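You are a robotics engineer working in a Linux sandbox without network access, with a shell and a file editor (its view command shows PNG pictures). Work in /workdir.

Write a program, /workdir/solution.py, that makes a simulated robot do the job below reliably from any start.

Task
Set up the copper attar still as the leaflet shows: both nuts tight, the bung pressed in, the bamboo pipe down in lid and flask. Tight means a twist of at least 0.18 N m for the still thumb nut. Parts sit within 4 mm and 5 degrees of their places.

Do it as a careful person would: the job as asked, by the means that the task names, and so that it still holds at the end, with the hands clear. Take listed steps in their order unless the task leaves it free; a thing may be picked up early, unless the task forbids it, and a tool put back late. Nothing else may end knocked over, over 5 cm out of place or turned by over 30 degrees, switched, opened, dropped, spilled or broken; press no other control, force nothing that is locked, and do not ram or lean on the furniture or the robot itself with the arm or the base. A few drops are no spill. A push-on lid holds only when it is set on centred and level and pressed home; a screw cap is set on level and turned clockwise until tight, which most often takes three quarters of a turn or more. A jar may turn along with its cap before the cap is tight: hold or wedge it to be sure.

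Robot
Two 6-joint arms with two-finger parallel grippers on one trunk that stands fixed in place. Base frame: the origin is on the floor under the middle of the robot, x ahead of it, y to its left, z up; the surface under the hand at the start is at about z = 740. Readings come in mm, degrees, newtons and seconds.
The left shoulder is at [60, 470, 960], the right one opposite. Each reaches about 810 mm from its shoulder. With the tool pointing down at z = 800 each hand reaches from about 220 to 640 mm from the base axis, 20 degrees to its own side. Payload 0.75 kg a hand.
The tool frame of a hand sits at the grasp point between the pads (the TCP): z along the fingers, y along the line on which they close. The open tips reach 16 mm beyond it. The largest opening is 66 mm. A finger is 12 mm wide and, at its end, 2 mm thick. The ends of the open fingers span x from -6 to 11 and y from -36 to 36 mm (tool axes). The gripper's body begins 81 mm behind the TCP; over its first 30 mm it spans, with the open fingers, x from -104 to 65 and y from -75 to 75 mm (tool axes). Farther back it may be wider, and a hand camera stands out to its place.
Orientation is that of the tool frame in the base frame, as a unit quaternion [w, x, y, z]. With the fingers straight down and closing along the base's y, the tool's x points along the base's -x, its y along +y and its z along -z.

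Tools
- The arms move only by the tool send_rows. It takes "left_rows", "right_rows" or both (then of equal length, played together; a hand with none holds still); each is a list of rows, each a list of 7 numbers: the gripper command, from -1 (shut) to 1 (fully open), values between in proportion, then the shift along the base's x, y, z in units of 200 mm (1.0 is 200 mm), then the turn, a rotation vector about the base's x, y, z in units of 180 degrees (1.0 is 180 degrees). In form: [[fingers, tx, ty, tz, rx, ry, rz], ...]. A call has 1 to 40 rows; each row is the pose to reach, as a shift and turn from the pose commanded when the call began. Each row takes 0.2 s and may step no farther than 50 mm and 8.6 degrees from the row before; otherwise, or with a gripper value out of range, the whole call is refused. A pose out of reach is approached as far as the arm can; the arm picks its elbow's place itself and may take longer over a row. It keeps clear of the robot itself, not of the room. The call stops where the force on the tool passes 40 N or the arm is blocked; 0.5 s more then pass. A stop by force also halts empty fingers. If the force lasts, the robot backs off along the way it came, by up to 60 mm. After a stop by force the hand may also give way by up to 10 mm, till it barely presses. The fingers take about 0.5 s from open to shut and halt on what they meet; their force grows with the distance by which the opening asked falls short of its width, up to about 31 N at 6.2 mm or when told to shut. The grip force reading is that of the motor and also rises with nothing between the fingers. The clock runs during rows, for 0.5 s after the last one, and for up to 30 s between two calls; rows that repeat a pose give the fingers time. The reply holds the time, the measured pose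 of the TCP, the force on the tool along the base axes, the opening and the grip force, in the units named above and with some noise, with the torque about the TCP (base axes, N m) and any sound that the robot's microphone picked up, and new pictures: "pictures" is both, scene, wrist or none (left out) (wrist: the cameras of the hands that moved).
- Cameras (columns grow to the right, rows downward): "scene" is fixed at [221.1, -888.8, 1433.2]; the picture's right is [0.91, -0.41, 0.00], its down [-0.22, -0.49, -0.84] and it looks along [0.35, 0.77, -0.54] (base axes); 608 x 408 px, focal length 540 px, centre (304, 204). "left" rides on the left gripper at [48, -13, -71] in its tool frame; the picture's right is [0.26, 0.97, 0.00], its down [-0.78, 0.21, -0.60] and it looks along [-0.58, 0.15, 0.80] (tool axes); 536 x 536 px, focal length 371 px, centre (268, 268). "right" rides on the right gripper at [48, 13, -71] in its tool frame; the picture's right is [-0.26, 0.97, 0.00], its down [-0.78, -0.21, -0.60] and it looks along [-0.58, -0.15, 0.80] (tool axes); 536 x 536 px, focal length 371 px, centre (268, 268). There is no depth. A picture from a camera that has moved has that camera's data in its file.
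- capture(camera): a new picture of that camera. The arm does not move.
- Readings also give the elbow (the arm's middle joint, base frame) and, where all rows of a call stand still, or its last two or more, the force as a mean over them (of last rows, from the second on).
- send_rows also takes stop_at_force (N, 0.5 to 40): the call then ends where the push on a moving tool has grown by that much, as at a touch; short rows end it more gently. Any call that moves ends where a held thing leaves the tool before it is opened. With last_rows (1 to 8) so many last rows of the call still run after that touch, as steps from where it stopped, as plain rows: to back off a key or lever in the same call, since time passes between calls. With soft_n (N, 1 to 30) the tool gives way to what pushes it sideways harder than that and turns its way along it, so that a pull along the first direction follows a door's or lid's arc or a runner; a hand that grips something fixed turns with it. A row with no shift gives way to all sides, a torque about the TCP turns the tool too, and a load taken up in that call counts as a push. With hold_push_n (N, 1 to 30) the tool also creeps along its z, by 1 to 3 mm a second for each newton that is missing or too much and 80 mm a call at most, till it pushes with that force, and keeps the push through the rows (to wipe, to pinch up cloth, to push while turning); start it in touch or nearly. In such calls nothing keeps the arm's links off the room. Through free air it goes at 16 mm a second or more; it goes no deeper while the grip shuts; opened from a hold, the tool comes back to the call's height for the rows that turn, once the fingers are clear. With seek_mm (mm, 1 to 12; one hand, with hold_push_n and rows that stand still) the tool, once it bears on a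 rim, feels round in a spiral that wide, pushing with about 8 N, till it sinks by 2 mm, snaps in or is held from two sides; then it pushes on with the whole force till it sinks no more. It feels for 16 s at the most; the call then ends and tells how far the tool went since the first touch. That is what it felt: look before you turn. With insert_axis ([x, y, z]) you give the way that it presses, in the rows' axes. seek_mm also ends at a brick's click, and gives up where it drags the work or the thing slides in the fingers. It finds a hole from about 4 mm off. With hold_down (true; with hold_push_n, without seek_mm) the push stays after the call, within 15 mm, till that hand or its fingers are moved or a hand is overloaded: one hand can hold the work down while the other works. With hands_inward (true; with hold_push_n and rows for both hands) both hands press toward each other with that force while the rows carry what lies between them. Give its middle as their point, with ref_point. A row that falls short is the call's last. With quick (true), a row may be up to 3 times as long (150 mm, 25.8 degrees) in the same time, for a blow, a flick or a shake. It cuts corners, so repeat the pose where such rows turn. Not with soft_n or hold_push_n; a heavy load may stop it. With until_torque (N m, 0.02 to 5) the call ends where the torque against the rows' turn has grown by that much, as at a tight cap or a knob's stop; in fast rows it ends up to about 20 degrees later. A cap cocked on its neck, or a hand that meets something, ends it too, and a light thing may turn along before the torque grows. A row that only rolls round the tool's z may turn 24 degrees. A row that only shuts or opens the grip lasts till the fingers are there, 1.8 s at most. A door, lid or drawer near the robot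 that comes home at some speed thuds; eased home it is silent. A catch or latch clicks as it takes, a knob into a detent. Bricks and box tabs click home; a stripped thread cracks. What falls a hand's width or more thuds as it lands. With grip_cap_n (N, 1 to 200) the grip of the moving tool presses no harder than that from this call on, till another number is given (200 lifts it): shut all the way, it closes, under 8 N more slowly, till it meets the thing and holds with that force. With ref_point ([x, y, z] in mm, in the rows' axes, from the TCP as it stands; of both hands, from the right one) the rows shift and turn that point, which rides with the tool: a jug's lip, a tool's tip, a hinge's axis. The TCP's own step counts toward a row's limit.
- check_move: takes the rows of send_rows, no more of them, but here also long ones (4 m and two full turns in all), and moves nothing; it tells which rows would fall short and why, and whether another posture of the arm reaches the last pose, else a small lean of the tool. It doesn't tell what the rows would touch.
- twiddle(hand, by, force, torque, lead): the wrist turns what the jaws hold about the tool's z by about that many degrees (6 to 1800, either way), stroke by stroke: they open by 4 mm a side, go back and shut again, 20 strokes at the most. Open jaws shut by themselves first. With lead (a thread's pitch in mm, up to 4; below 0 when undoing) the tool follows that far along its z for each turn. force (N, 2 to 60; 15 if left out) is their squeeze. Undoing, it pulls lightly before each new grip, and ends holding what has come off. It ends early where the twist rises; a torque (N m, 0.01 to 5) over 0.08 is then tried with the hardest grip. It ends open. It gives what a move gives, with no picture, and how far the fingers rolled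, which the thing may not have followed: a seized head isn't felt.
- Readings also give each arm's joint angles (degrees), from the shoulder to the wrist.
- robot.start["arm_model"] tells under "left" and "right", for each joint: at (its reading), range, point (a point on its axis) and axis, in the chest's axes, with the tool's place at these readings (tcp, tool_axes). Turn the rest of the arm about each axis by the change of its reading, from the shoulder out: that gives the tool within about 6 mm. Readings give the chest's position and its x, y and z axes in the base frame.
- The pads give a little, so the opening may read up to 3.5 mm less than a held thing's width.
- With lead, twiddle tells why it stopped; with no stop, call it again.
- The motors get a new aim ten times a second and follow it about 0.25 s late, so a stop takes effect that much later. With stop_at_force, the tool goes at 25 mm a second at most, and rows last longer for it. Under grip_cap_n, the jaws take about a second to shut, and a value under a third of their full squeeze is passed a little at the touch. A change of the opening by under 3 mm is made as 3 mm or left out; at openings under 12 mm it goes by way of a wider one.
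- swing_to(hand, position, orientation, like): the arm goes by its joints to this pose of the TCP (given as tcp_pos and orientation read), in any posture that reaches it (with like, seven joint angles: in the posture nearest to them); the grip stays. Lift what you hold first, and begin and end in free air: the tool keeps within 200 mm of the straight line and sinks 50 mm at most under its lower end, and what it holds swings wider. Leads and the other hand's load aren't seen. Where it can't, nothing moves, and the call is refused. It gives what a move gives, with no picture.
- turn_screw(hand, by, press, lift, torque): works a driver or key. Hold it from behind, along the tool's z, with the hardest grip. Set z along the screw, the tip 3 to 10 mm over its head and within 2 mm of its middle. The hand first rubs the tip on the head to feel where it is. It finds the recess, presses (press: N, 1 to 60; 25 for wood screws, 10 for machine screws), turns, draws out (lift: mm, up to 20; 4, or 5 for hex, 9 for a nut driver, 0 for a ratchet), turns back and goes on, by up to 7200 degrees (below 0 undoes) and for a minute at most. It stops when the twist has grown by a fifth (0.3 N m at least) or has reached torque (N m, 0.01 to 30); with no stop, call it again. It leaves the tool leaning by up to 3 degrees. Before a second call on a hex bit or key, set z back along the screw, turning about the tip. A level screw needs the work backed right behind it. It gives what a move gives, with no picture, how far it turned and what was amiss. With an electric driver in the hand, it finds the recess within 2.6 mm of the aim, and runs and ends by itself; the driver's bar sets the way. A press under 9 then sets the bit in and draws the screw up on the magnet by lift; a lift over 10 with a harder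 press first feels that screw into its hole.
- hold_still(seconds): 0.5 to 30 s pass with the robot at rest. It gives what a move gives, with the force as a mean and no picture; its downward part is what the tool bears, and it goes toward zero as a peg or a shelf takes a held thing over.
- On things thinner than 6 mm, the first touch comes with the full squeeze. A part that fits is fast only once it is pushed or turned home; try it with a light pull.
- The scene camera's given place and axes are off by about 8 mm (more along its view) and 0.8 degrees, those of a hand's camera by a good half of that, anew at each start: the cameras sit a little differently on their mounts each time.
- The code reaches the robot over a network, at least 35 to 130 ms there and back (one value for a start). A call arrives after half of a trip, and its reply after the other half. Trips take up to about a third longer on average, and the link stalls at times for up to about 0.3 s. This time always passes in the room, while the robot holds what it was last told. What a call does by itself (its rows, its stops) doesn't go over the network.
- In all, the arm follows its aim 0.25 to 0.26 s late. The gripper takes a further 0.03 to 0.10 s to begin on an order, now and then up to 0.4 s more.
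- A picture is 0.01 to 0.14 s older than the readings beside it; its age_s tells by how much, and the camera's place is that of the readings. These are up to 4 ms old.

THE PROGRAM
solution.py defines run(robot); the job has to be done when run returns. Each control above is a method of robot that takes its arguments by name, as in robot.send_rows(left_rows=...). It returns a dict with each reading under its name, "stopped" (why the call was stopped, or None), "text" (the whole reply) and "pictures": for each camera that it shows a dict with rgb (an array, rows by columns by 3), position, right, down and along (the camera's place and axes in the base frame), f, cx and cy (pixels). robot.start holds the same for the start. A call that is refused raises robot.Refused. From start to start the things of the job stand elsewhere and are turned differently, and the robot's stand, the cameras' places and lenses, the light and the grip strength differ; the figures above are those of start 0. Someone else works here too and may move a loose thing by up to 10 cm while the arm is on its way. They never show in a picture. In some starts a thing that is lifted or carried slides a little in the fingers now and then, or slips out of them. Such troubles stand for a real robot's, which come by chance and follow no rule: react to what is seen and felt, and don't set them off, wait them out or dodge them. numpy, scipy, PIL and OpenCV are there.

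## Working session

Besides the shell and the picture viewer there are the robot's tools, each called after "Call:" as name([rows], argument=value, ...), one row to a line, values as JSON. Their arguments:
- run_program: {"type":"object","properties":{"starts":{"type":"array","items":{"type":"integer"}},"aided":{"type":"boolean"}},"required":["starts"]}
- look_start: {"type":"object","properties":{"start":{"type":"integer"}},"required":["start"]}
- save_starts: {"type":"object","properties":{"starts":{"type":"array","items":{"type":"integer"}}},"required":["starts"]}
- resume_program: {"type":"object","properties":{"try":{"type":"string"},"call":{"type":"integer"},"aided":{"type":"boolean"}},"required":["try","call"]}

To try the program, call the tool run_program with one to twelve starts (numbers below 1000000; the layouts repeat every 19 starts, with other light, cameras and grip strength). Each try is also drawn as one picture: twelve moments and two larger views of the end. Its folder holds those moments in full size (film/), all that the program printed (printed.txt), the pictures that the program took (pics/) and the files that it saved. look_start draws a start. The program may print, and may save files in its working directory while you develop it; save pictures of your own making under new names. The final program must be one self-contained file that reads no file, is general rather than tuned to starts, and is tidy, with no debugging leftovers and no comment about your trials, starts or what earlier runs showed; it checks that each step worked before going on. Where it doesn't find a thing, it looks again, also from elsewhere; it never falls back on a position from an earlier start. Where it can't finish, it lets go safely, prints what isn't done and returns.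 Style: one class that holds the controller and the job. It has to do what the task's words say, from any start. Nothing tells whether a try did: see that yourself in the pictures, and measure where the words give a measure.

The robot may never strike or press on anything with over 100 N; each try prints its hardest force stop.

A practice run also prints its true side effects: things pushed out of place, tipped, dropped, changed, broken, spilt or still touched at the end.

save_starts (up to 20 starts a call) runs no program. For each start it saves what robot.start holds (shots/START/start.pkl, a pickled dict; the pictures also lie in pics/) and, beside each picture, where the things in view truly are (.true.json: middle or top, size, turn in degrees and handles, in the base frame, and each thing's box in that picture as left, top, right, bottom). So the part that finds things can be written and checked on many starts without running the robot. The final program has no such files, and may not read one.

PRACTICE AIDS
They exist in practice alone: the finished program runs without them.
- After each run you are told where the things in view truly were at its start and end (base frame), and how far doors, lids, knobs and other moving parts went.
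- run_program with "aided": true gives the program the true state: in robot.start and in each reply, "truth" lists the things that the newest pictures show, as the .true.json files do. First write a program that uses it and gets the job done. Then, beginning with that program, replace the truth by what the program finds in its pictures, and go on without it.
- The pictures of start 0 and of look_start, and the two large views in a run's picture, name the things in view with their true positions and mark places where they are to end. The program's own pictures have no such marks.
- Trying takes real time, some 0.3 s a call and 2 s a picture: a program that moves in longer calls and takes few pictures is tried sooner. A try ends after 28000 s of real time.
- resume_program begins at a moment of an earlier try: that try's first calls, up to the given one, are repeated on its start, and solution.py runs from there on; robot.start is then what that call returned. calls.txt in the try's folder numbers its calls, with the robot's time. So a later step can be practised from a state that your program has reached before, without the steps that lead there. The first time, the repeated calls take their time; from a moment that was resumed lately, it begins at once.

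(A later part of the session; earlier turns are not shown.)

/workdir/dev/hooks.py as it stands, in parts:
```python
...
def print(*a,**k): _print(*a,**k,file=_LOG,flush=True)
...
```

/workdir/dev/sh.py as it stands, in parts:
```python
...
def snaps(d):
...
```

Call:
run_program(starts=[190,191,192,193,194,195,196,197,198])

```text
start 190: the program ran to its end; ended at 1389 s after 699 calls; force stops 0; side effects: st flask was dropped, not set down; st sieve was dropped, not set down; st lid was dropped, not set down; picture: runs/061_start190/film.png
truly, at the start (base frame, mm): clay stove middle [548.0, 5.0, 787.0], turned -93.0 degrees; spirit burner middle [315.0, 437.0, 757.0], turned -21.0 degrees; still pot middle [592.0, 264.0, 800.0], turned -90.0 degrees; steam sieve middle [640.0, 437.0, 785.0], turned 104.0 degrees; petal basket middle [467.0, 431.0, 770.0], turned -102.0 degrees; sealing ring middle [360.0, 85.0, 744.0], turned -90.0 degrees; still lid middle [355.0, 260.0, 766.0], turned -5.0 degrees; cooling tub middle [542.0, -304.0, 772.0], turned -97.0 degrees; receiver flask middle [711.0, -442.0, 802.0], turned -157.0 degrees; bamboo pipe middle [424.0, -362.0, 811.0], turned -87.0 degrees; still thumb nut middle [387.0, -152.0, 748.0], turned 92.0 degrees; still thumb nut middle [366.0, -94.0, 748.0], turned 32.0 degrees; cork bung middle [392.0, -216.0, 752.0], turned -98.0 degrees; nut holder middle [342.0, -46.0, 750.0], turned -105.0 degrees; pipe holder middle [424.0, -362.0, 782.0], turned -87.0 degrees
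truly, at the end (base frame, mm): clay stove middle [548.0, 5.0, 787.0], turned -93.0 degrees; still pot middle [556.0, 90.0, 855.0], turned -93.0 degrees; steam sieve middle [874.0, 513.0, 787.0], turned -172.0 degrees; petal basket middle [467.0, 431.0, 770.0], turned -102.0 degrees; sealing ring middle [555.0, 88.0, 893.0], turned -128.0 degrees; still lid middle [556.0, 90.0, 923.0], turned 86.0 degrees; cooling tub middle [544.0, -85.0, 787.0], turned 158.0 degrees; receiver flask middle [842.0, -312.0, 776.0], turned 78.0 degrees; bamboo pipe middle [424.0, -362.0, 811.0], turned -87.0 degrees; still thumb nut middle [387.0, -152.0, 748.0], turned 92.0 degrees; still thumb nut middle [366.0, -94.0, 748.0], turned 32.0 degrees; cork bung middle [392.0, -216.0, 752.0], turned -98.0 degrees; pipe holder middle [424.0, -362.0, 782.0], turned -87.0 degrees

start 191: the program ran to its end; ended at 1793 s after 1041 calls; force stops 0; side effects: none; picture: runs/061_start191/film.png
truly, at the start (base frame, mm): clay stove middle [553.0, 69.0, 787.0], turned -90.0 degrees; spirit burner middle [338.0, 542.0, 757.0], turned 67.0 degrees; still pot middle [555.0, 320.0, 800.0], turned -90.0 degrees; steam sieve middle [761.0, 341.0, 785.0], turned 56.0 degrees; petal basket middle [568.0, 529.0, 770.0], turned -36.0 degrees; sealing ring middle [361.0, 136.0, 744.0], turned -80.0 degrees; still lid middle [365.0, 338.0, 766.0], turned 0.0 degrees; cooling tub middle [533.0, -216.0, 772.0], turned -81.0 degrees; receiver flask middle [709.0, -323.0, 802.0], turned -103.0 degrees; bamboo pipe middle [419.0, -293.0, 811.0], turned -90.0 degrees; still thumb nut middle [393.0, -135.0, 748.0], turned 98.0 degrees; still thumb nut middle [354.0, 203.0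, 751.0], turned 170.0 degrees; cork bung middle [310.0, -118.0, 752.0], turned -139.0 degrees; nut holder middle [360.0, -15.0, 750.0], turned -90.0 degrees; pipe holder middle [419.0, -293.0, 782.0], turned -90.0 degrees
truly, at the end (base frame, mm): clay stove middle [553.0, 69.0, 787.0], turned -90.0 degrees; still pot middle [554.0, 153.0, 855.0], turned -90.0 degrees; sealing ring middle [554.0, 153.0, 893.0], turned -21.0 degrees; still lid middle [555.0, 153.0, 923.0], turned 90.0 degrees; cooling tub middle [553.0, -23.0, 787.0], turned -117.0 degrees; receiver flask middle [554.0, -23.0, 822.0], turned -60.0 degrees; bamboo pipe middle [554.0, 64.0, 929.0], turned -90.0 degrees; still thumb nut middle [326.0, 72.0, 748.0], turned -148.0 degrees; still thumb nut middle [380.0, 495.0, 748.0], turned -174.0 degrees; cork bung middle [554.0, -23.0, 884.0], turned -36.0 degrees; pipe holder middle [419.0, -293.0, 782.0], turned -90.0 degrees

start 192: the program ran to its end; ended at 1975 s after 1040 calls; force stops 0; side effects: st pipe holder tipped; picture: runs/061_start192/film.png
truly, at the start (base frame, mm): clay stove middle [416.0, -57.0, 787.0], turned -90.0 degrees; spirit burner middle [251.0, 492.0, 757.0], turned 34.0 degrees; still pot middle [447.0, 209.0, 800.0], turned -100.0 degrees; steam sieve middle [477.0, 456.0, 785.0], turned -89.0 degrees; petal basket middle [371.0, 388.0, 770.0], turned 91.0 degrees; sealing ring middle [248.0, 19.0, 744.0], turned -96.0 degrees; still lid middle [255.0, 223.0, 766.0], turned -8.0 degrees; cooling tub middle [429.0, -316.0, 772.0], turned 171.0 degrees; receiver flask middle [411.0, -452.0, 802.0], turned 175.0 degrees; bamboo pipe middle [277.0, -417.0, 811.0], turned -77.0 degrees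; still thumb nut middle [537.0, -151.0, 748.0], turned 88.0 degrees; still thumb nut middle [239.0, -4.0, 748.0], turned -89.0 degrees; cork bung middle [576.0, -219.0, 752.0], turned -65.0 degrees; nut holder middle [260.0, -115.0, 750.0], turned -90.0 degrees; pipe holder middle [277.0, -417.0, 782.0], turned -77.0 degrees
truly, at the end (base frame, mm): clay stove middle [416.0, -57.0, 787.0], turned -90.0 degrees; still pot middle [416.0, 27.0, 855.0], turned 90.0 degrees; sealing ring middle [415.0, 29.0, 893.0], turned -85.0 degrees; still lid middle [416.0, 28.0, 923.0], turned -90.0 degrees; cooling tub middle [417.0, -148.0, 787.0], turned -103.0 degrees; receiver flask middle [417.0, -149.0, 822.0], turned 90.0 degrees; bamboo pipe middle [416.0, -61.0, 929.0], turned -89.0 degrees; still thumb nut middle [537.0, -151.0, 748.0], turned 88.0 degrees; still thumb nut middle [239.0, -4.0, 748.0], turned -89.0 degrees; cork bung middle [417.0, -148.0, 884.0], turned -77.0 degrees; pipe holder middle [344.0, -371.0, 762.0], turned -76.0 degrees

start 193: the program ran to its end; ended at 1352 s after 788 calls; force stops 0; side effects: none; picture: runs/061_start193/film.png
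truly, at the start (base frame, mm): clay stove middle [533.0, 29.0, 787.0], turned -88.0 degrees; spirit burner middle [324.0, 503.0, 757.0], turned 42.0 degrees; still pot middle [571.0, 319.0, 800.0], turned -95.0 degrees; steam sieve middle [755.0, 395.0, 785.0], turned -26.0 degrees; petal basket middle [555.0, 525.0, 770.0], turned -125.0 degrees; sealing ring middle [360.0, 135.0, 744.0], turned -90.0 degrees; still lid middle [375.0, 318.0, 766.0], turned 0.0 degrees; cooling tub middle [616.0, -246.0, 772.0], turned 88.0 degrees; receiver flask middle [693.0, -409.0, 802.0], turned -168.0 degrees; bamboo pipe middle [468.0, -329.0, 811.0], turned -112.0 degrees; still thumb nut middle [378.0, 207.0, 753.0], turned 167.0 degrees; still thumb nut middle [397.0, -135.0, 748.0], turned -1.0 degrees; cork bung middle [315.0, -217.0, 752.0], turned -93.0 degrees; nut holder middle [360.0, -15.0, 750.0], turned -90.0 degrees; pipe holder middle [468.0, -329.0, 782.0], turned -112.0 degrees
truly, at the end (base frame, mm): clay stove middle [533.0, 29.0, 787.0], turned -88.0 degrees; still pot middle [530.0, 115.0, 855.0], turned -88.0 degrees; sealing ring middle [530.0, 115.0, 893.0], turned -159.0 degrees; still lid middle [530.0, 114.0, 923.0], turned 92.0 degrees; cooling tub middle [537.0, -62.0, 787.0], turned 71.0 degrees; receiver flask middle [537.0, -62.0, 822.0], turned -126.0 degrees; bamboo pipe middle [533.0, 26.0, 929.0], turned -88.0 degrees; still thumb nut middle [378.0, 207.0, 753.0], turned 167.0 degrees; still thumb nut middle [397.0, -135.0, 748.0], turned -1.0 degrees; cork bung middle [537.0, -62.0, 884.0], turned 164.0 degrees; pipe holder middle [463.0, -331.0, 782.0], turned -111.0 degrees

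start 194: the program ran to its end; ended at 1433 s after 769 calls; force stops 0; side effects: none; picture: runs/061_start194/film.png
truly, at the start (base frame, mm): clay stove middle [498.0, 46.0, 787.0], turned -91.0 degrees; spirit burner middle [287.0, 463.0, 757.0], turned -21.0 degrees; still pot middle [493.0, 318.0, 800.0], turned -95.0 degrees; steam sieve middle [698.0, 499.0, 785.0], turned 131.0 degrees; petal basket middle [500.0, 447.0, 770.0], turned -84.0 degrees; sealing ring middle [316.0, 132.0, 744.0], turned -98.0 degrees; still lid middle [297.0, 302.0, 766.0], turned 0.0 degrees; cooling tub middle [577.0, -233.0, 772.0], turned 102.0 degrees; receiver flask middle [556.0, -401.0, 802.0], turned 94.0 degrees; bamboo pipe middle [358.0, -272.0, 811.0], turned -97.0 degrees; still thumb nut middle [317.0, 79.0, 756.0], turned -123.0 degrees; still thumb nut middle [287.0, -248.0, 748.0], turned -28.0 degrees; cork bung middle [450.0, -227.0, 752.0], turned -147.0 degrees; nut holder middle [310.0, -15.0, 750.0], turned -90.0 degrees; pipe holder middle [358.0, -272.0, 782.0], turned -97.0 degrees
truly, at the end (base frame, mm): clay stove middle [498.0, 46.0, 787.0], turned -91.0 degrees; still pot middle [501.0, 130.0, 855.0], turned -92.0 degrees; sealing ring middle [501.0, 132.0, 893.0], turned 94.0 degrees; still lid middle [501.0, 130.0, 923.0], turned -92.0 degrees; cooling tub middle [496.0, -44.0, 787.0], turned 124.0 degrees; receiver flask middle [773.0, -334.0, 785.0], turned -72.0 degrees; bamboo pipe middle [358.0, -272.0, 811.0], turned -97.0 degrees; still thumb nut middle [318.0, 133.0, 748.0], turned -23.0 degrees; pipe holder middle [358.0, -272.0, 782.0], turned -97.0 degrees

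start 195: the program ran to its end; ended at 1227 s after 696 calls; force stops 0; side effects: none; picture: runs/061_start195/film.png
truly, at the start (base frame, mm): clay stove middle [571.0, 69.0, 787.0], turned -93.0 degrees; spirit burner middle [535.0, 559.0, 757.0], turned 134.0 degrees; still pot middle [641.0, 342.0, 800.0], turned -92.0 degrees; steam sieve middle [715.0, 482.0, 785.0], turned 72.0 degrees; petal basket middle [488.0, 406.0, 770.0], turned -104.0 degrees; sealing ring middle [392.0, 119.0, 744.0], turned -95.0 degrees; still lid middle [348.0, 348.0, 766.0], turned 3.0 degrees; cooling tub middle [578.0, -208.0, 772.0], turned -73.0 degrees; receiver flask middle [563.0, -373.0, 802.0], turned 10.0 degrees; bamboo pipe middle [433.0, -334.0, 811.0], turned -91.0 degrees; still thumb nut middle [415.0, 95.0, 748.0], turned -121.0 degrees; still thumb nut middle [298.0, 111.0, 748.0], turned 136.0 degrees; cork bung middle [380.0, -143.0, 752.0], turned 29.0 degrees; nut holder middle [360.0, -15.0, 750.0], turned -90.0 degrees; pipe holder middle [433.0, -334.0, 782.0], turned -91.0 degrees
truly, at the end (base frame, mm): clay stove middle [571.0, 69.0, 787.0], turned -93.0 degrees; still pot middle [577.0, 155.0, 855.0], turned -93.0 degrees; sealing ring middle [577.0, 155.0, 893.0], turned -28.0 degrees; still lid middle [578.0, 154.0, 923.0], turned -93.0 degrees; cooling tub middle [567.0, -22.0, 787.0], turned -23.0 degrees; receiver flask middle [567.0, -24.0, 822.0], turned -2.0 degrees; bamboo pipe middle [574.0, 65.0, 931.0], turned -92.0 degrees; still thumb nut middle [415.0, 95.0, 748.0], turned -121.0 degrees; still thumb nut middle [298.0, 111.0, 748.0], turned 136.0 degrees; cork bung middle [567.0, -23.0, 884.0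], turned 72.0 degrees; pipe holder middle [432.0, -334.0, 782.0], turned -91.0 degrees

start 196: the program ran to its end; ended at 1522 s after 865 calls; force stops 0; side effects: none; picture: runs/061_start196/film.png
truly, at the start (base frame, mm): clay stove middle [465.0, 0.0, 787.0], turned -90.0 degrees; spirit burner middle [641.0, 399.0, 757.0], turned 68.0 degrees; still pot middle [529.0, 264.0, 800.0], turned -88.0 degrees; steam sieve middle [541.0, 402.0, 785.0], turned 99.0 degrees; petal basket middle [417.0, 494.0, 770.0], turned -149.0 degrees; sealing ring middle [292.0, 93.0, 744.0], turned -91.0 degrees; still lid middle [321.0, 293.0, 766.0], turned -8.0 degrees; cooling tub middle [556.0, -274.0, 772.0], turned 98.0 degrees; receiver flask middle [485.0, -413.0, 802.0], turned -102.0 degrees; bamboo pipe middle [356.0, -366.0, 811.0], turned -78.0 degrees; still thumb nut middle [245.0, -63.0, 760.0], turned 175.0 degrees; still thumb nut middle [243.0, -255.0, 748.0], turned -72.0 degrees; cork bung middle [594.0, -166.0, 752.0], turned 64.0 degrees; nut holder middle [262.0, -75.0, 750.0], turned -97.0 degrees; pipe holder middle [356.0, -366.0, 782.0], turned -78.0 degrees
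truly, at the end (base frame, mm): clay stove middle [465.0, 0.0, 787.0], turned -90.0 degrees; still pot middle [465.0, 86.0, 855.0], turned -90.0 degrees; sealing ring middle [463.0, 86.0, 893.0], turned -108.0 degrees; still lid middle [465.0, 87.0, 923.0], turned -89.0 degrees; cooling tub middle [467.0, -91.0, 787.0], turned 118.0 degrees; receiver flask middle [467.0, -91.0, 822.0], turned -121.0 degrees; bamboo pipe middle [467.0, -2.0, 930.0], turned -89.0 degrees; still thumb nut middle [245.0, -63.0, 760.0], turned 175.0 degrees; still thumb nut middle [243.0, -255.0, 748.0], turned -72.0 degrees; cork bung middle [467.0, -90.0, 884.0], turned 149.0 degrees; pipe holder middle [354.0, -367.0, 782.0], turned -79.0 degrees

start 197: the program ran to its end; ended at 1208 s after 537 calls; force stops 2, the hardest at 46 N; side effects: none; picture: runs/061_start197/film.png
truly, at the start (base frame, mm): clay stove middle [505.0, -35.0, 787.0], turned -88.0 degrees; spirit burner middle [293.0, 401.0, 757.0], turned 110.0 degrees; still pot middle [489.0, 241.0, 800.0], turned -89.0 degrees; steam sieve middle [610.0, 377.0, 785.0], turned -88.0 degrees; petal basket middle [433.0, 414.0, 770.0], turned -20.0 degrees; sealing ring middle [323.0, 23.0, 744.0], turned -90.0 degrees; still lid middle [314.0, 207.0, 766.0], turned -8.0 degrees; cooling tub middle [494.0, -318.0, 772.0], turned -174.0 degrees; receiver flask middle [545.0, -472.0, 802.0], turned -27.0 degrees; bamboo pipe middle [383.0, -391.0, 811.0], turned -89.0 degrees; still thumb nut middle [305.0, -352.0, 748.0], turned -78.0 degrees; still thumb nut middle [377.0, 12.0, 756.0], turned 45.0 degrees; cork bung middle [372.0, -162.0, 752.0], turned 14.0 degrees; nut holder middle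 [310.0, -115.0, 750.0], turned -90.0 degrees; pipe holder middle [383.0, -391.0, 782.0], turned -89.0 degrees
truly, at the end (base frame, mm): clay stove middle [505.0, -35.0, 787.0], turned -88.0 degrees; spirit burner middle [501.0, 50.0, 772.0], turned -23.0 degrees; still pot middle [411.0, 310.0, 801.0], turned -78.0 degrees; steam sieve middle [610.0, 377.0, 785.0], turned -88.0 degrees; petal basket middle [470.0, 486.0, 770.0], turned -39.0 degrees; sealing ring middle [323.0, 23.0, 744.0], turned -90.0 degrees; still lid middle [314.0, 207.0, 766.0], turned -8.0 degrees; cooling tub middle [508.0, -126.0, 787.0], turned 148.0 degrees; receiver flask middle [777.0, -449.0, 776.0], turned -106.0 degrees; bamboo pipe middle [383.0, -391.0, 811.0], turned -89.0 degrees; still thumb nut middle [305.0, -352.0, 748.0], turned -78.0 degrees; still thumb nut middle [377.0, 12.0, 756.0], turned 45.0 degrees; pipe holder middle [383.0, -391.0, 782.0], turned -89.0 degrees

start 198: the program ran to its end; ended at 831 s after 422 calls; force stops 0; side effects: none; picture: runs/061_start198/film.png
truly, at the start (base frame, mm): clay stove middle [515.0, -50.0, 787.0], turned -90.0 degrees; spirit burner middle [376.0, 428.0, 757.0], turned 14.0 degrees; still pot middle [579.0, 210.0, 800.0], turned -86.0 degrees; steam sieve middle [467.0, 360.0, 785.0], turned 179.0 degrees; petal basket middle [665.0, 368.0, 770.0], turned -1.0 degrees; sealing ring middle [339.0, 27.0, 744.0], turned -92.0 degrees; still lid middle [341.0, 240.0, 766.0], turned 0.0 degrees; cooling tub middle [607.0, -325.0, 772.0], turned -16.0 degrees; receiver flask middle [560.0, -490.0, 802.0], turned 179.0 degrees; bamboo pipe middle [394.0, -392.0, 811.0], turned -92.0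 degrees; still thumb nut middle [637.0, -68.0, 748.0], turned 47.0 degrees; still thumb nut middle [382.0, 56.0, 756.0], turned -96.0 degrees; cork bung middle [324.0, -346.0, 752.0], turned -20.0 degrees; nut holder middle [360.0, -115.0, 750.0], turned -90.0 degrees; pipe holder middle [394.0, -392.0, 782.0], turned -92.0 degrees
truly, at the end (base frame, mm): clay stove middle [515.0, -50.0, 787.0], turned -90.0 degrees; spirit burner middle [515.0, 35.0, 772.0], turned -115.0 degrees; still pot middle [507.0, 337.0, 800.0], turned 90.0 degrees; steam sieve middle [475.0, 434.0, 787.0], turned 167.0 degrees; petal basket middle [665.0, 368.0, 770.0], turned -1.0 degrees; sealing ring middle [339.0, 27.0, 744.0], turned -92.0 degrees; still lid middle [341.0, 240.0, 766.0], turned 0.0 degrees; cooling tub middle [515.0, -140.0, 787.0], turned -22.0 degrees; receiver flask middle [515.0, -140.0, 821.0], turned -146.0 degrees; bamboo pipe middle [394.0, -392.0, 811.0], turned -92.0 degrees; still thumb nut middle [333.0, 28.0, 748.0], turned 106.0 degrees; still thumb nut middle [382.0, 56.0, 756.0], turned -96.0 degrees; cork bung middle [515.0, -141.0, 885.0], turned 13.0 degrees; pipe holder middle [394.0, -392.0, 782.0], turned -92.0 degrees
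```

```bash
cd /workdir; for d in runs/061_*; do echo "#### $d"; grep -o "FORCED DROP.*\|Setback.*\|GAVE UP.*\| plan .*\|  find .*\|  close#.*" $d/dev.txt | awk '/FORCED/{on=$3} {if(on!="" && (index($0,on)>0 || /Setback/) && $0!~/forced drop/) print}' | cut -c1-130 | uniq | head -60; done > /tmp/o.txt; wc /tmp/o.txt; sed -n 1,140p /tmp/o.txt
```

```text
 231 1657 9696 /tmp/o.txt
#### runs/061_start190
FORCED DROP sieve (714,464,886) lean 7
  close#212 sieve False 0.29
  find sieve False  
Setback: the sieve isn't to be seen.
  find sieve False  
Setback: the sieve isn't to be seen.
  find sieve False  
Setback: the sieve isn't to be seen.
  find sieve False  
Setback: the sieve isn't to be seen.
GAVE UP install sieve
Setback: the ring hasn't stayed in its seat.
FORCED DROP lid (389,254,872) lean 13
  close#548 lid True 0.98
 plan lid left cost 4.2 tilt 21 w 26 at (384,255,740) lean 0 
FORCED DROP flask (734,-392,898) lean 11
  close#666 flask False 0.26
  find flask True (784.7,-309.9,794.2) lean 105
  close#677 flask True 0.82
Setback: no grasp takes the flask to its place.
  close#682 flask True 0.88
Setback: no grasp takes the flask to its place.
  close#687 flask True 0.81
Setback: no grasp takes the flask to its place.
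  close#692 flask True 0.84
Setback: no grasp takes the flask to its place.
  close#697 flask True 0.83
Setback: no grasp takes the flask to its place.
GAVE UP install flask
#### runs/061_start191
FORCED DROP basket (546,518,893) lean 5
  close#228 basket True 0.84
 plan basket left cost 4.2 tilt 16 w 19 at (536,507,740) lean 0 
FORCED DROP tub (534,-240,870) lean 5
  close#498 tub True 0.89
 plan tub right cost 3.9 tilt 16 w 3.2 at (541,-268,739) lean 0 
FORCED DROP bung (334,-96,852) lean 7
  close#611 bung False 0.52
  find bung True (371.4,-118.9,757.1) lean 89
  close#623 bung True 0.88
 plan bung left cost 17.7 tilt 59 w 34 at (371,-119,757) lean 90 
 plan bung right cost 7.3 tilt 31 w 34 at (553,-20,873) lean 1 
FORCED DROP pipe (422,-313,864) lean 6
  close#899 pipe False 0.30
  find pipe True (227.7,-291.7,748.5) lean 90
  close#914 pipe True 0.59
 plan pipe right cost 70.3 tilt 56 w 16 at (226,-291,748) lean 90 
Setback: the pipe hasn't stayed in its seat.
  close#984 pipe True 0.84
 plan pipe left cost 9.9 tilt 34 w 16 at (551,66,871) lean 5 
#### runs/061_start192
FORCED DROP pot (470,246,883) lean 7
  close#134 pot False 0.37
  find pot True (447.3,299.5,740.0) lean 0
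  close#146 pot True 0.87
 plan pot left cost 2.1 tilt 1 w 15 at (447,300,740) lean 0 
Setback: the basket isn't where it was.
FORCED DROP ring (261,15,899) lean 3
  close#326 ring True 0.69
 plan ring left cost 12.7 tilt 11 w 10.8 at (270,14,740) lean 0 
FORCED DROP bung (585,-219,851) lean 2
  close#545 bung True 0.98
 plan bung right cost 3.0 tilt 9 w 34 at (587,-211,740) lean 1 
 plan bung right cost 2.0 tilt 1 w 34 at (418,-148,873) lean 1 
FORCED DROP pipe (248,-435,876) lean 6
  close#650 pipe False 0.57
  find pipe True (323.0,-377.3,749.3) lean 86
  close#661 pipe True 0.68
 plan pipe right cost 92.7 tilt 88 w 16 at (323,-378,749) lean 87 via(351,-389)
  close#706 pipe False 0.50
  find pipe True (521.4,-325.7,748.4) lean 90
  close#718 pipe True 0.82
 plan pipe right cost 91.6 tilt 91 w 16 at (521,-325,748) lean 90 via(387,-415)
  close#749 pipe True 0.69
 plan pipe right cost 30.8 tilt 47 w 16 at (388,-415,765) lean 87 via(279,-417)
Setback: the right arm stopped: out of reach.
  close#804 pipe True 0.81
 plan pipe right cost 37.9 tilt 47 w 16 at (390,-422,770) lean 90 via(279,-417)
Setback: the right arm stopped: out of reach.
  close#861 pipe True 0.82
 plan pipe right cost 42.6 tilt 47 w 16 at (389,-423,770) lean 90 via(279,-417)
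Setback: the right arm stopped: out of reach.
  close#923 pipe True 0.82
 plan pipe right cost 47.4 tilt 47 w 16 at (388,-424,769) lean 90 via(279,-417)
Setback: the right arm stopped: out of reach.
  close#979 pipe True 0.83
 plan pipe right cost 52.1 tilt 48 w 16 at (387,-426,769) lean 90 
#### runs/061_start193
FORCED DROP burner (311,503,871) lean 3
  close#85 burner True 0.92
 plan burner left cost 5.6 tilt 11 w 17 at (310,501,741) lean 1 
Setback: the sieve isn't where it was.
FORCED DROP lid (357,337,845) lean 2
  close#376 lid True 0.96
 plan lid left cost 3.1 tilt 16 w 26 at (358,334,740) lean 0 
FORCED DROP tub (609,-242,879) lean 2
  close#458 tub True 0.86
 plan tub right cost 4.8 tilt 8 w 3.2 at (583,-239,739) lean 0 
FORCED DROP pipe (466,-353,849) lean 8
  close#666 pipe False 0.25
  find pipe True (441.3,-287.0,765.4) lean 101
  close#677 pipe True 0.85
 plan pipe right cost 78.2 tilt 61 w 16 at (444,-284,774) lean 107 
Setback: the pipe hasn't stayed in its seat.
  close#737 pipe True 0.81
 plan pipe left cost 10.1 tilt 38 w 16 at (526,23,872) lean 6 
#### runs/061_start194
FORCED DROP sieve (685,533,903) lean 7
  close#197 sieve False 0.28
  find sieve True (804.1,619.4,740.0) lean 0
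  close#210 sieve True 0.95
 plan sieve left cost 24.4 tilt 54 w 9.6 at (804,620,740) lean 0 via(390,408)
 plan sieve left cost 2.3 tilt 9 w 9.6 at (390,408,740) lean 0 
FORCED DROP flask (594,-359,886) lean 9
  close#537 flask False 0.17
  find flask True (637.9,-286.3,792.2) lean 104
  close#550 flask True 0.67
 plan flask right cost 83.8 tilt 121 w 29.5 at (638,-287,793) lean 105 via(256,-120)
Setback: the flask doesn't show in the fingers.
  close#586 flask True 0.77
 plan flask right cost 83.3 tilt 121 w 29.5 at (639,-291,793) lean 105 via(256,-120)
Setback: the right arm stopped: stopped in row 10 (right hand): the held thing left the tool; the commanded pose is now the measur
  close#616 flask False 0.15
  find flask False  
Setback: the flask isn't to be seen.
  find flask False  
Setback: the flask isn't to be seen.
  find flask False  
Setback: the flask isn't to be seen.
GAVE UP install flask
#### runs/061_start195
FORCED DROP pot (661,380,850) lean 5
  close#130 pot True 0.82
 plan pot left cost 3.0 tilt 9 w 15 at (654,386,739) lean 0 
FORCED DROP lid (355,360,853) lean 3
  close#344 lid True 0.98
 plan lid left cost 3.7 tilt 19 w 26 at (346,356,740) lean 0 
FORCED DROP tub (574,-189,889) lean 4
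  close#427 tub True 0.89
```

```bash
sed -n 141,240p /tmp/o.txt; cd /workdir; cat dev/lv.py dev/sh.py dev/mont.py
```

```text
 plan tub right cost 6.0 tilt 27 w 3.2 at (573,-162,740) lean 0 
FORCED DROP pipe (452,-359,864) lean 11
  close#626 pipe False 0.37
  find pipe True (282.7,-386.7,746.8) lean 89
  close#637 pipe True 0.80
 plan pipe right cost 71.1 tilt 61 w 16 at (282,-387,749) lean 90 
#### runs/061_start196
FORCED DROP basket (392,511,896) lean 7
  close#290 basket True 0.80
 plan basket left cost 2.7 tilt 11 w 19 at (366,532,739) lean 0 
Setback: the left arm stopped: stopped in row 6 (left hand): the held thing left the tool; the commanded pose is now the measured 
FORCED DROP tub (594,-266,851) lean 9
  close#485 tub True 0.81
 plan tub right cost 3.4 tilt 16 w 3.2 at (618,-258,739) lean 0 
FORCED DROP bung (604,-140,859) lean 8
  close#606 bung True 0.72
 plan bung right cost 5.8 tilt 4 w 34 at (612,-95,742) lean 32 
Setback: the bung isn't where it was.
  close#613 bung True 0.60
 plan bung right cost 5.7 tilt 4 w 34 at (612,-95,743) lean 32 
Setback: the bung isn't where it was.
  close#631 bung False 0.62
  find bung True (611.1,-85.2,763.7) lean 179
  close#650 bung True 0.89
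 plan bung right cost 114.5 tilt 149 w 34 at (611,-86,764) lean 180 via(462,-396)
  close#684 bung True 0.82
 plan bung right cost 10.8 tilt 44 w 34 at (466,-389,757) lean 90 
 plan bung right cost 2.6 tilt 4 w 34 at (468,-92,873) lean 0 
FORCED DROP pipe (369,-380,872) lean 3
  close#792 pipe False 0.43
  find pipe True (350.9,-315.7,767.7) lean 102
  close#804 pipe True 0.78
 plan pipe right cost 72.8 tilt 61 w 16 at (351,-316,767) lean 102 
#### runs/061_start197
FORCED DROP pot (485,266,896) lean 4
  close#134 pot False 0.29
  find pot True (454.9,390.2,793.9) lean 86
  close#145 pot True 0.93
 plan pot left cost 19.0 tilt 36 w 15 at (454,388,799) lean 88 
Setback: the pot isn't where it was.
  close#163 pot True 0.78
 plan pot left cost 14.2 tilt 41 w 15 at (455,365,797) lean 88 
Setback: the pot isn't where it was.
  close#179 pot True 0.87
 plan pot left cost 13.4 tilt 41 w 15 at (467,363,799) lean 88 
Setback: the pot isn't where it was.
  close#195 pot True 0.72
 plan pot left cost 14.1 tilt 41 w 15 at (471,319,798) lean 88 
Setback: the left arm stopped: stopped in row 3 (left hand): the force on the tool passed its limit at 42 N (the readings are from
  close#211 pot True 0.72
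 plan pot left cost 14.0 tilt 41 w 15 at (471,321,797) lean 88 
Setback: the left arm stopped: stopped in row 3 (left hand): the force on the tool passed its limit at 46 N (the readings are from
GAVE UP install pot
FORCED DROP flask (601,-469,869) lean 10
  close#284 flask False 0.32
  find flask True (422.7,471.8,740.0) lean 0
  close#297 flask False 0.29
  find flask False  
Setback: the flask isn't to be seen.
  find flask False  
Setback: the flask isn't to be seen.
  find flask False  
Setback: the flask isn't to be seen.
  find flask False  
Setback: the flask isn't to be seen.
  find flask False  
Setback: the flask isn't to be seen.
GAVE UP install flask
#### runs/061_start198
FORCED DROP pot (555,199,898) lean 8
  close#174 pot False 0.29
  find pot True (502.4,304.3,791.4) lean 83
  close#188 pot True 0.85
 plan pot left cost 14.3 tilt 41 w 15 at (504,305,797) lean 88 
Setback: the left fingers don't get round the part.
  close#206 pot True 0.67
 plan pot left cost 13.1 tilt 41 w 15 at (537,321,797) lean 88 
Setback: the pot isn't where it was.
  close#225 pot True 0.80
 plan pot left cost 23.2 tilt 34 w 15 at (562,340,797) lean 88 
Setback: the pot isn't where it was.
  close#235 pot True 0.92
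 plan pot left cost 19.0 tilt 34 w 15 at (562,341,797) lean 88 
Setback: the pot isn't where it was.
  close#245 pot True 0.89
 plan pot left cost 19.0 tilt 34 w 15 at (562,341,797) lean 88 
Setback: the pot isn't where it was.
GAVE UP install pot
FORCED DROP tub (592,-315,887) lean 2
  close#273 tub True 0.92
 plan tub right cost 4.0 tilt 17 w 3.2 at (559,-326,740) lean 0 
"views of a logged run by call number, with the state of the snapshot before"
from sh import *
import still; still.DEBUG=False
np.set_printoptions(suppress=True,linewidth=200)
def logged(d,at,lo,hi):
    S=snaps(d);b=S[max(k for k in S if k<=at)][0];V=[];tr={}
    s=pickle.load(open(sorted(glob.glob('/workdir/runs/%s/state_*.pkl'%d),key=os.path.getmtime)[-1],'rb'))
    for f in glob.glob('/workdir/runs/%s/state_*.pkl'%d):
        s=pickle.load(open(f,'rb'))
        if s['things']: break
    b.outlying=s['rest']['outlying']
    for a,x in zip(b.arms,s['arms']): a.window=x['window']
    for n,name,kw,r in load('/workdir/runs/'+d):
        if n>hi: break
        if name=='capture' and n>=lo:
            b.robot=Record(capture=lambda **k:r);v=b.photograph(b.arms[kw['camera']=='right']);v.n=n;V.append(v)
            for x in things_of(r): tr[NAMES.get(x['name'])]=x
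        elif 'left_tcp_pos' in r: b.reply=r
    b.truth=tr
    return b,V
def show(b,V,names=None,cols=3,sc=1): mont([draw(b,v,sc,names) for v in V],'../v/m.png',cols,1,[str(v.n) for v in V])
def desc(b,n):
    if n not in b.things: return '-'
    t=b.things[n];return '%s lean %d'%(np.round(apply(t.pose,t.shape.middle)),lean(t.pose))
def pl(b,n,**k):
    try: p=b.plan(n,**k);print(' plan',n,p.arm.name,'cost %.1f'%p.cost,'w',p.hold.width,'rel tilt %d'%lean(p.grasp@DOWN),'pick tilt %d'%lean(p.source@p.grasp@DOWN),None if p.spot is None else (np.round(p.spot[:3,3]),round(lean(p.spot))));return p
    except RuntimeError as e: print(e)
"""sh.py run call... : overlays of the snapshots"""
from off import *
def snaps(d):
    d='/workdir/runs/'+d;f=open(d+'/views.pkl','rb');pics={e[0]:e[3]['pictures'] for e in load(d) if e[1]=='capture'};out={}
    while True:
        try: tag,n,s,vs=pickle.load(f)
        except EOFError: return out
        b=StillBuilder(Record(start={}))
        for a,x in zip(b.arms,s['arms']): vars(a).update(x)
        for k,p in s['things'].items(): b.suppose(k,p)
        vars(b).update(s['rest'])
        for c,a,q,gap,lens,bl in vs:
            v=Record(arm=b.arms[a=='right'],joints=q,gap=gap,lens=lens,rgb=pics[c][a]['rgb'],tag=tag,n=c,distances={},blinds=[Record(shape=x,pose=p) for x,p in zip((FOREARM_SHAPE,HAND_SHAPE,FINGER_SHAPE,FINGER_SHAPE),bl)]);out[c]=(b,v)
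if __name__=='__main__':
    ims=[];lab=[];sc=float(os.environ.get('SC',1))
    for a in sys.argv[1:]:
        if 'start' in a: S=snaps(a);continue
        b,v=S[max(k for k in S if k<=int(a))];b.develop(v);ims.append(draw(b,v,sc));lab.append('%d %s'%(v.n,v.tag))
    mont(ims,'../v/m.png',int(os.environ.get('C',3)),1,lab)
import sys,cv2,numpy as np
def mont(ims,out,cols=3,scale=1.0,labels=None):
    ims=[cv2.imread(i) if isinstance(i,str) else i for i in ims]
    ims=[cv2.resize(i,None,fx=scale,fy=scale,interpolation=cv2.INTER_CUBIC if scale>1 else cv2.INTER_AREA) for i in ims]
    h=max(i.shape[0] for i in ims);w=max(i.shape[1] for i in ims)
    cols=min(cols,len(ims))
    M=np.zeros((h*((len(ims)+cols-1)//cols),w*cols,3),np.uint8)
    for k,i in enumerate(ims):
        i=i.copy()
        if labels: cv2.putText(i,str(labels[k]),(3,14),0,0.5,(0,255,255),1)
        M[h*(k//cols):h*(k//cols)+i.shape[0],w*(k%cols):w*(k%cols)+i.shape[1]]=i
    cv2.imwrite(out,M)
if __name__=='__main__':
    f=sys.argv[3:]
    mont(f,'/workdir/v/m.png',int(sys.argv[1]),float(sys.argv[2]),[x.split('/')[-1][:-4] for x in f])
```

```bash
cd /workdir/dev; grep -A14 "FORCED DROP pot" ../runs/061_start197/dev.txt | cut -c1-420; python3 - <<'E'
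from sh import *
for d in('061_start197','061_start198'):
    S=snaps(d);print([(k,S[k][1].tag) for k in S if 130<k<260])
E
```

```text
 FORCED DROP pot (485,266,896) lean 4
Setback: forced drop.
  pot [0.06, 0.18, 0.23]  close#134 pot False 0.29
  find pot True (454.9,390.2,793.9) lean 86
  pot [0.68, 0.9]  close#145 pot True 0.93
 plan pot left cost 19.0 tilt 36 w 15 at (454,388,799) lean 88 
  confirm#149 0.75 30.5/1.9 17.2/2.1!2 12.8/3.7!5 11.9/5.4!12 |Setback: the pot isn't where it was.
  pot [0.26, 0.75]  close#163 pot True 0.78
 plan pot left cost 14.2 tilt 41 w 15 at (455,365,797) lean 88 
  confirm#168 0.75 35.2/3.8 30.1/12.0!21 |Setback: the pot isn't where it was.
  pot [0.22, 0.84]  close#179 pot True 0.87
 plan pot left cost 13.4 tilt 41 w 15 at (467,363,799) lean 88 
  confirm#184 0.81 49.3/12.7!20 |Setback: the pot isn't where it was.
  pot [0.16, 0.2, 0.66]  close#195 pot True 0.72
 plan pot left cost 14.1 tilt 41 w 15 at (471,319,798) lean 88 
[(134, 'close pot'), (143, 'close pot'), (145, 'close pot'), (149, 'FAIL confirm'), (154, 'FAIL confirm'), (160, 'close pot'), (163, 'close pot'), (168, 'FAIL confirm'), (171, 'FAIL confirm'), (177, 'close pot'), (179, 'close pot'), (184, 'FAIL confirm'), (186, 'FAIL confirm'), (192, 'close pot'), (195, 'close pot'), (200, 'confirm pot'), (209, 'close pot'), (211, 'close pot'), (215, 'confirm pot'), (225, 'confirm tub'), (230, 'confirm tub'), (242, 'hold tub'), (243, 'hold tub'), (253, 'hold tub'), (254, 'hold tub'), (258, 'inspect tub'), (259, 'inspect tub')]
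[(140, 'hold burner'), (141, 'hold burner'), (145, 'inspect burner'), (146, 'inspect burner'), (151, 'inspect burner'), (154, 'confirm pot'), (160, 'confirm pot'), (171, 'close pot'), (174, 'close pot'), (185, 'close pot'), (188, 'close pot'), (192, 'confirm pot'), (195, 'confirm pot'), (202, 'close pot'), (206, 'close pot'), (210, 'FAIL confirm'), (216, 'FAIL confirm'), (221, 'close pot'), (225, 'FAIL confirm'), (228, 'FAIL confirm'), (231, 'close pot'), (235, 'FAIL confirm'), (239, 'FAIL confirm'), (242, 'close pot'), (245, 'FAIL confirm'), (247, 'FAIL confirm'), (250, 'confirm tub'), (255, 'confirm tub')]
```

```bash
cd /workdir/dev; SC=0.8 C=4 python3 sh.py 061_start197 143 145 149 154 163 184 061_start198 188 192; ls ../runs/061_start197/film
```

```text
00_0s.png
01_45s.png
02_73s.png
03_145s.png
04_187s.png
05_264s.png
06_350s.png
07_497s.png
08_622s.png
09_868s.png
10_1037s.png
11_1208s.png
```

View /workdir/v/m.png

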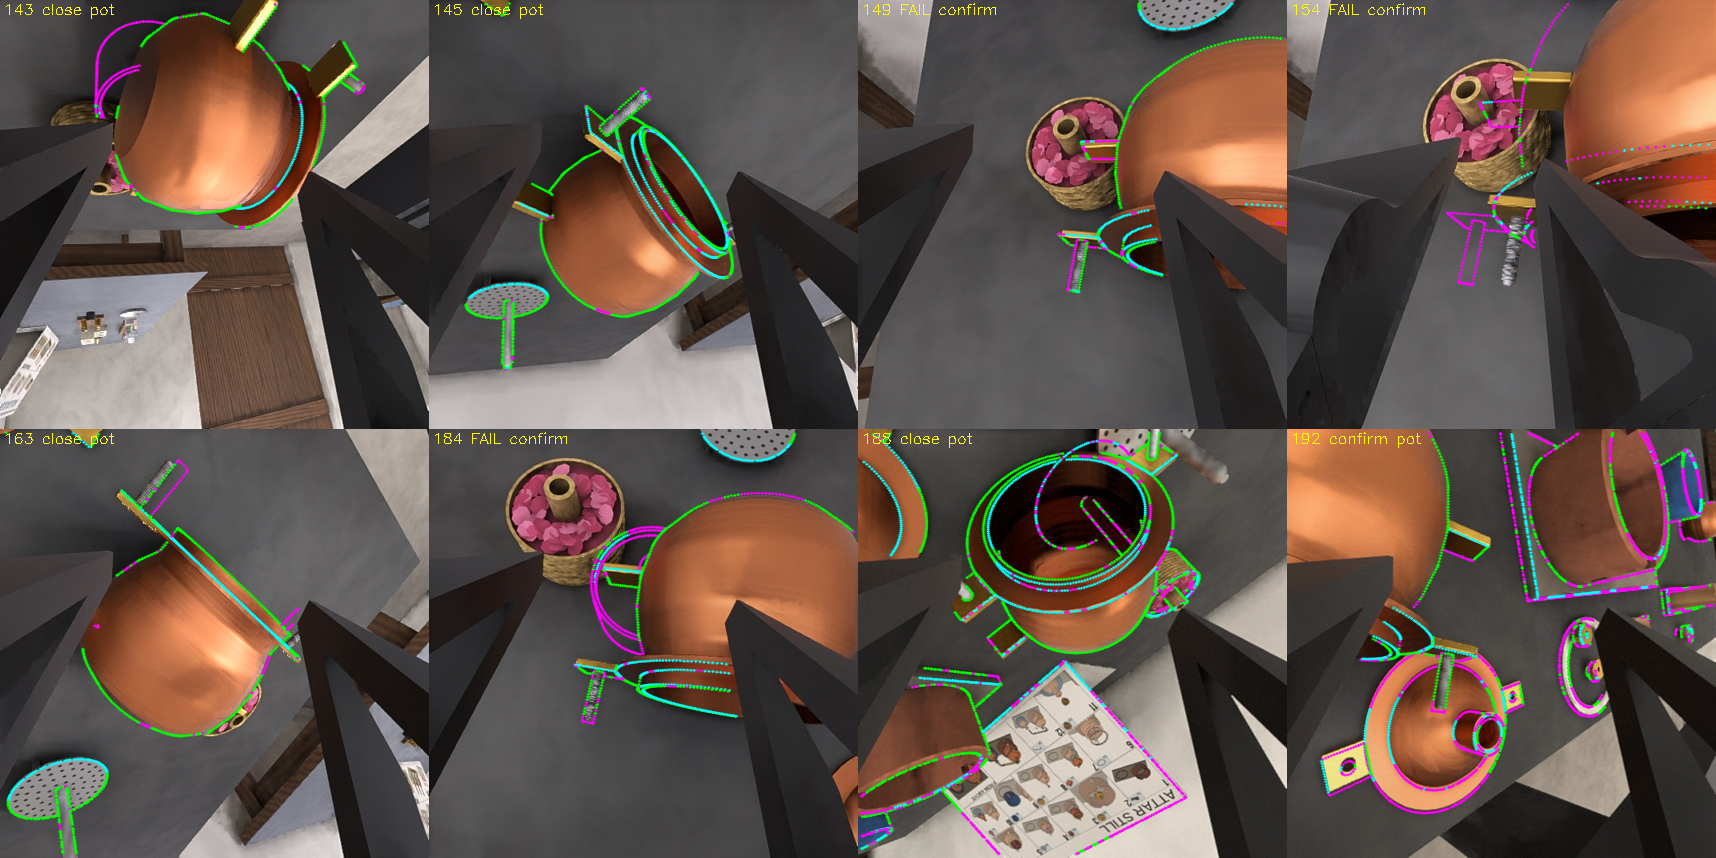

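```bash
cd /workdir/dev; grep -A16 "FORCED DROP flask" ../runs/061_start194/dev.txt | cut -c1-330; python3 - <<'E'
from sh import *
for d in('061_start194',):
    S=snaps(d);print([(k,S[k][1].tag) for k in S if 530<k<660])
E
SC=0.8 C=4 python3 sh.py 061_start194 550 562 572 586 600 608 616 061_start190 677
```

```text
 FORCED DROP flask (594,-359,886) lean 9
Setback: forced drop.
  flask [0.01, 0.09, 0.11]  close#537 flask False 0.17
  find flask True (637.9,-286.3,792.2) lean 104
  flask [0.66, 0.64]  close#550 flask True 0.67
 plan flask right cost 83.8 tilt 121 w 29.5 at (638,-287,793) lean 105 via(256,-120)
  confirm#553 0.86 30.8/2.1 18.6/0.7 13.4/1.5 8.5/0.5 5.9/0.3 |  confirm#559 0.76 2.6/0.4 3.2/1.7 -1.6/0.9 |  gap 30.0
  flask [-0.0, -0.03, -0.06]Setback: the flask doesn't show in the fingers.
 31.3/2.0 30.4/2.1!1 26.8/2.5!3 4.2/2.2 4.1/2.0 2.7/1.7!1 | -0.6/0.2!1 -0.4/0.7!5 -0.5/1.1!6 |  flask [0.63, 0.74]  close#586 flask True 0.77
 plan flask right cost 83.3 tilt 121 w 29.5 at (639,-291,793) lean 105 via(256,-120)
  confirm#588 0.85 30.1/3.1 20.4/1.2 10.3/1.1 7.3/0.9 5.6/1.2 |  confirm#594 0.75 5.5/1.7 2.2/0.8 0.0/1.0 -3.6/2.1 -3.7/2.1 2.0/0.7 1.9/0.6 2.4/2.2 1.0/1.2 0.5/0.3 |Setback: the right arm stopped: stopped in row 10 (right hand): the held thing left the tool; the commanded pose is now the measured one.
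  flask [0.0, 0.0, 0.09]  close#616 flask False 0.15
  find flask False  
  find flask False  
Setback: the flask isn't to be seen.
  find flask False  
Setback: the flask isn't to be seen.
[(534, 'close flask'), (537, 'close flask'), (547, 'close flask'), (550, 'close flask'), (553, 'confirm flask'), (559, 'FAIL measure'), (566, 'FAIL measure'), (584, 'close flask'), (586, 'close flask'), (588, 'confirm flask'), (594, 'confirm flask'), (614, 'close flask'), (616, 'close flask')]
```

View /workdir/v/m.png

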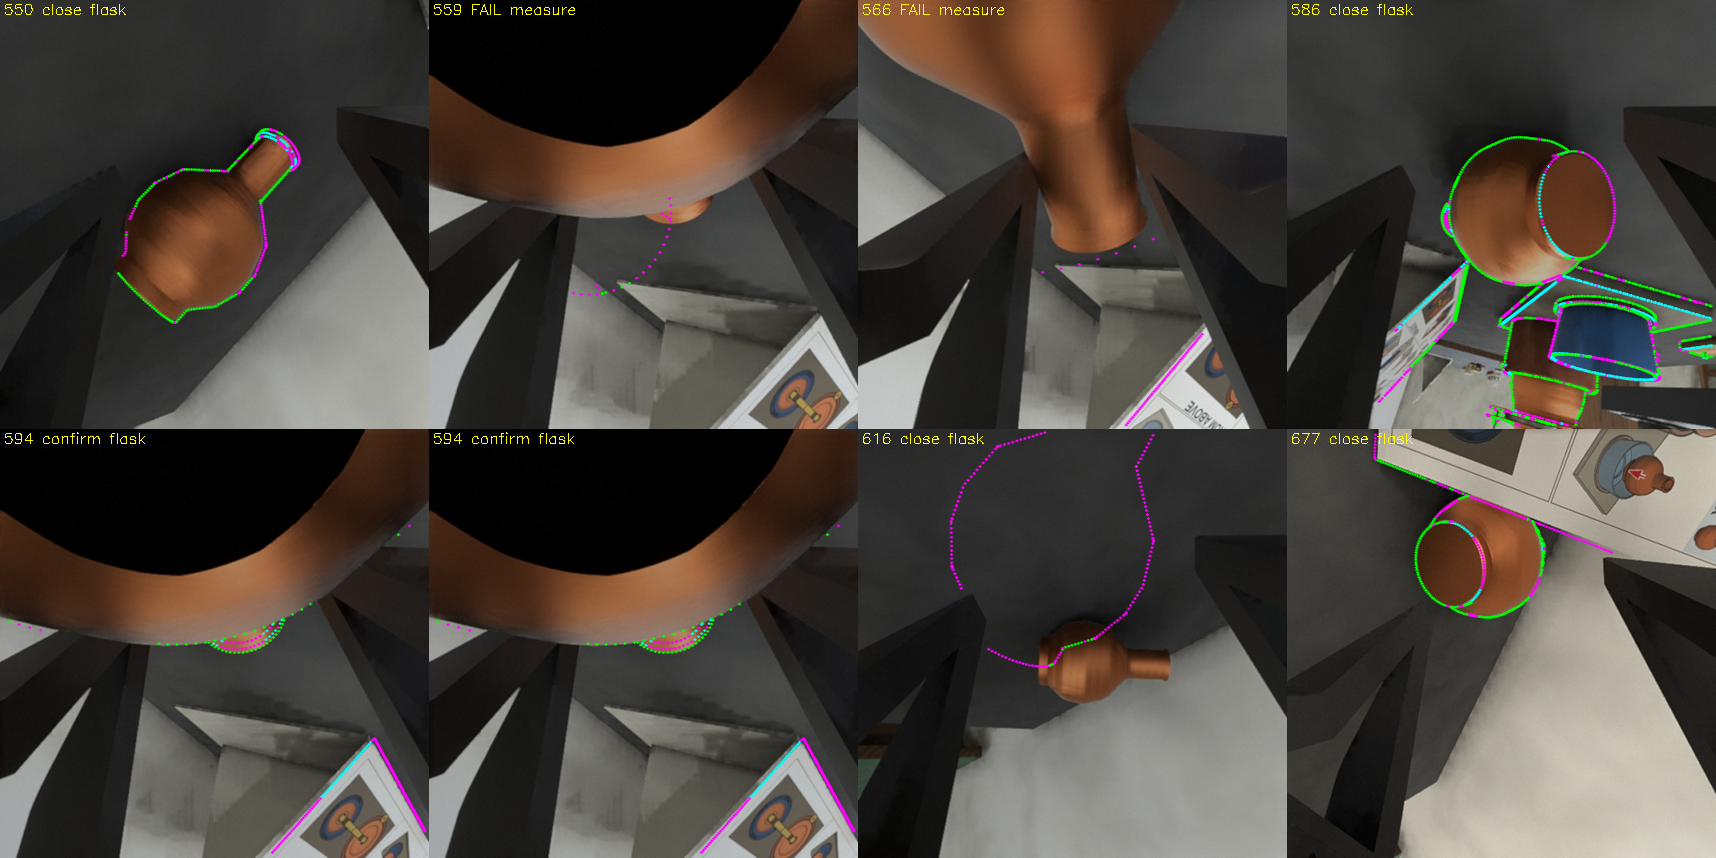

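```bash
cd /workdir/dev; grep -A24 "FORCED DROP pipe" ../runs/061_start192/dev.txt | cut -c1-260; python3 - <<'E'
from sh import *
for d in('061_start192',):
    S=snaps(d);print([(k,S[k][1].tag) for k in S if 640<k<810])
E
SC=0.8 C=4 python3 sh.py 061_start192 648 650 661 672 706 718 749 804
```

```text
 FORCED DROP pipe (248,-435,876) lean 6
Setback: forced drop.
  pipe [0.23, 0.36, 0.51]  close#650 pipe False 0.57
  find pipe True (323.0,-377.3,749.3) lean 86
  pipe [0.68, 0.65]  close#661 pipe True 0.68
  stove [0.92, 0.9]  lid [0.96, 0.94]  tub [0.65, 0.62]  flask [0.86, 0.84]  span [-84.6   0.5] [90.8  0.8] [91.8  1.3]
  misfit 0.5 z0.3 t0.0
 plan pipe right cost 92.7 tilt 88 w 16 at (323,-378,749) lean 87 via(351,-389)
  confirm#673 0.76 32.8/1.6 15.9/0.8 10.6/1.0 8.4/0.9 7.0/0.6 6.1/0.4 |  confirm#680 0.75 2.0/0.7 0.6/0.9!2 |  gap 14.6
  pipe [0.23, 0.61]  hold#686 (-0.5,0.3,-0.9,-1.0,10.6,0.7)
 22.5/2.1 8.8/2.0 5.9/2.0 4.7/1.1!1 3.8/0.8 3.6/1.4 | -1.2/1.9!2 -3.1/1.7!1 -6.7/1.3!1 |  pipe [0.25, 0.43, 0.44]  close#706 pipe False 0.50
  find pipe True (521.4,-325.7,748.4) lean 90
  pipe [0.83, 0.79]  close#718 pipe True 0.82
 plan pipe right cost 91.6 tilt 91 w 16 at (521,-325,748) lean 90 via(387,-415)
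  confirm#721 0.80 31.9/0.8 16.2/1.9 9.5/0.5 9.2/1.2 6.1/0.4 |  confirm#727 0.84 2.1/1.3 1.4/1.0 -0.3/0.7 |  gap 14.6
  pipe [0.8, 0.77]  hold#734 (-0.5,-0.1,-0.2,0.1,-0.0,-0.1)
 24.1/1.2!3 18.3/2.7!18 | 8.0/2.3!9 5.8/2.6!20 |  pipe [0.42, 0.66]  close#749 pipe True 0.69
 plan pipe right cost 30.8 tilt 47 w 16 at (388,-415,765) lean 87 via(279,-417)
  confirm#751 0.88 31.3/0.6 16.4/1.5 10.9/0.4 7.9/0.5 7.2/0.1 5.3/0.4 |  confirm#758 0.91 2.9/1.6 0.2/1.9 -0.2/1.8 -2.6/0.3 -1.8/0.6 |  gap 14.2
  pipe [0.75, 0.72]  hold#767 (-0.4,-0.0,-0.9,-0.1,-1.4,0.1)
 22.7/2.3 12.9/0.9Setback: the right arm stopped: out of reach.
 21.0/1.2 11.9/1.2 20.9/2.0 9.6/0.7 4.5/1.1 3.8/1.1 3.8/1.1 4.1/0.5 3.2/0.8 | -1.7/0.4 -2.2/0.2 -2.4/0.3!4 |  pipe [0.47, 0.78]  close#804 pipe True 0.81
  stove [0.92, 0.9]  lid [0.97, 0.94]  tub [0.69, 0.67]  flask [0.88, 0.85]  span [-84.3   0.2] [90.9  1. ] [91.9  1.3]
  misfit 0.4 z0.3 t0.1
 plan pipe right cost 37.9 tilt 47 w 16 at (390,-422,770) lean 90 via(279,-417)
[(647, 'close pipe'), (650, 'close pipe'), (658, 'close pipe'), (661, 'close pipe'), (673, 'confirm pipe'), (680, 'hold pipe'), (686, 'hold pipe'), (704, 'close pipe'), (706, 'close pipe'), (715, 'close pipe'), (718, 'close pipe'), (721, 'confirm pipe'), (727, 'hold pipe'), (734, 'hold pipe'), (746, 'close pipe'), (749, 'close pipe'), (751, 'confirm pipe'), (758, 'hold pipe'), (767, 'hold pipe'), (801, 'close pipe'), (804, 'close pipe')]
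```

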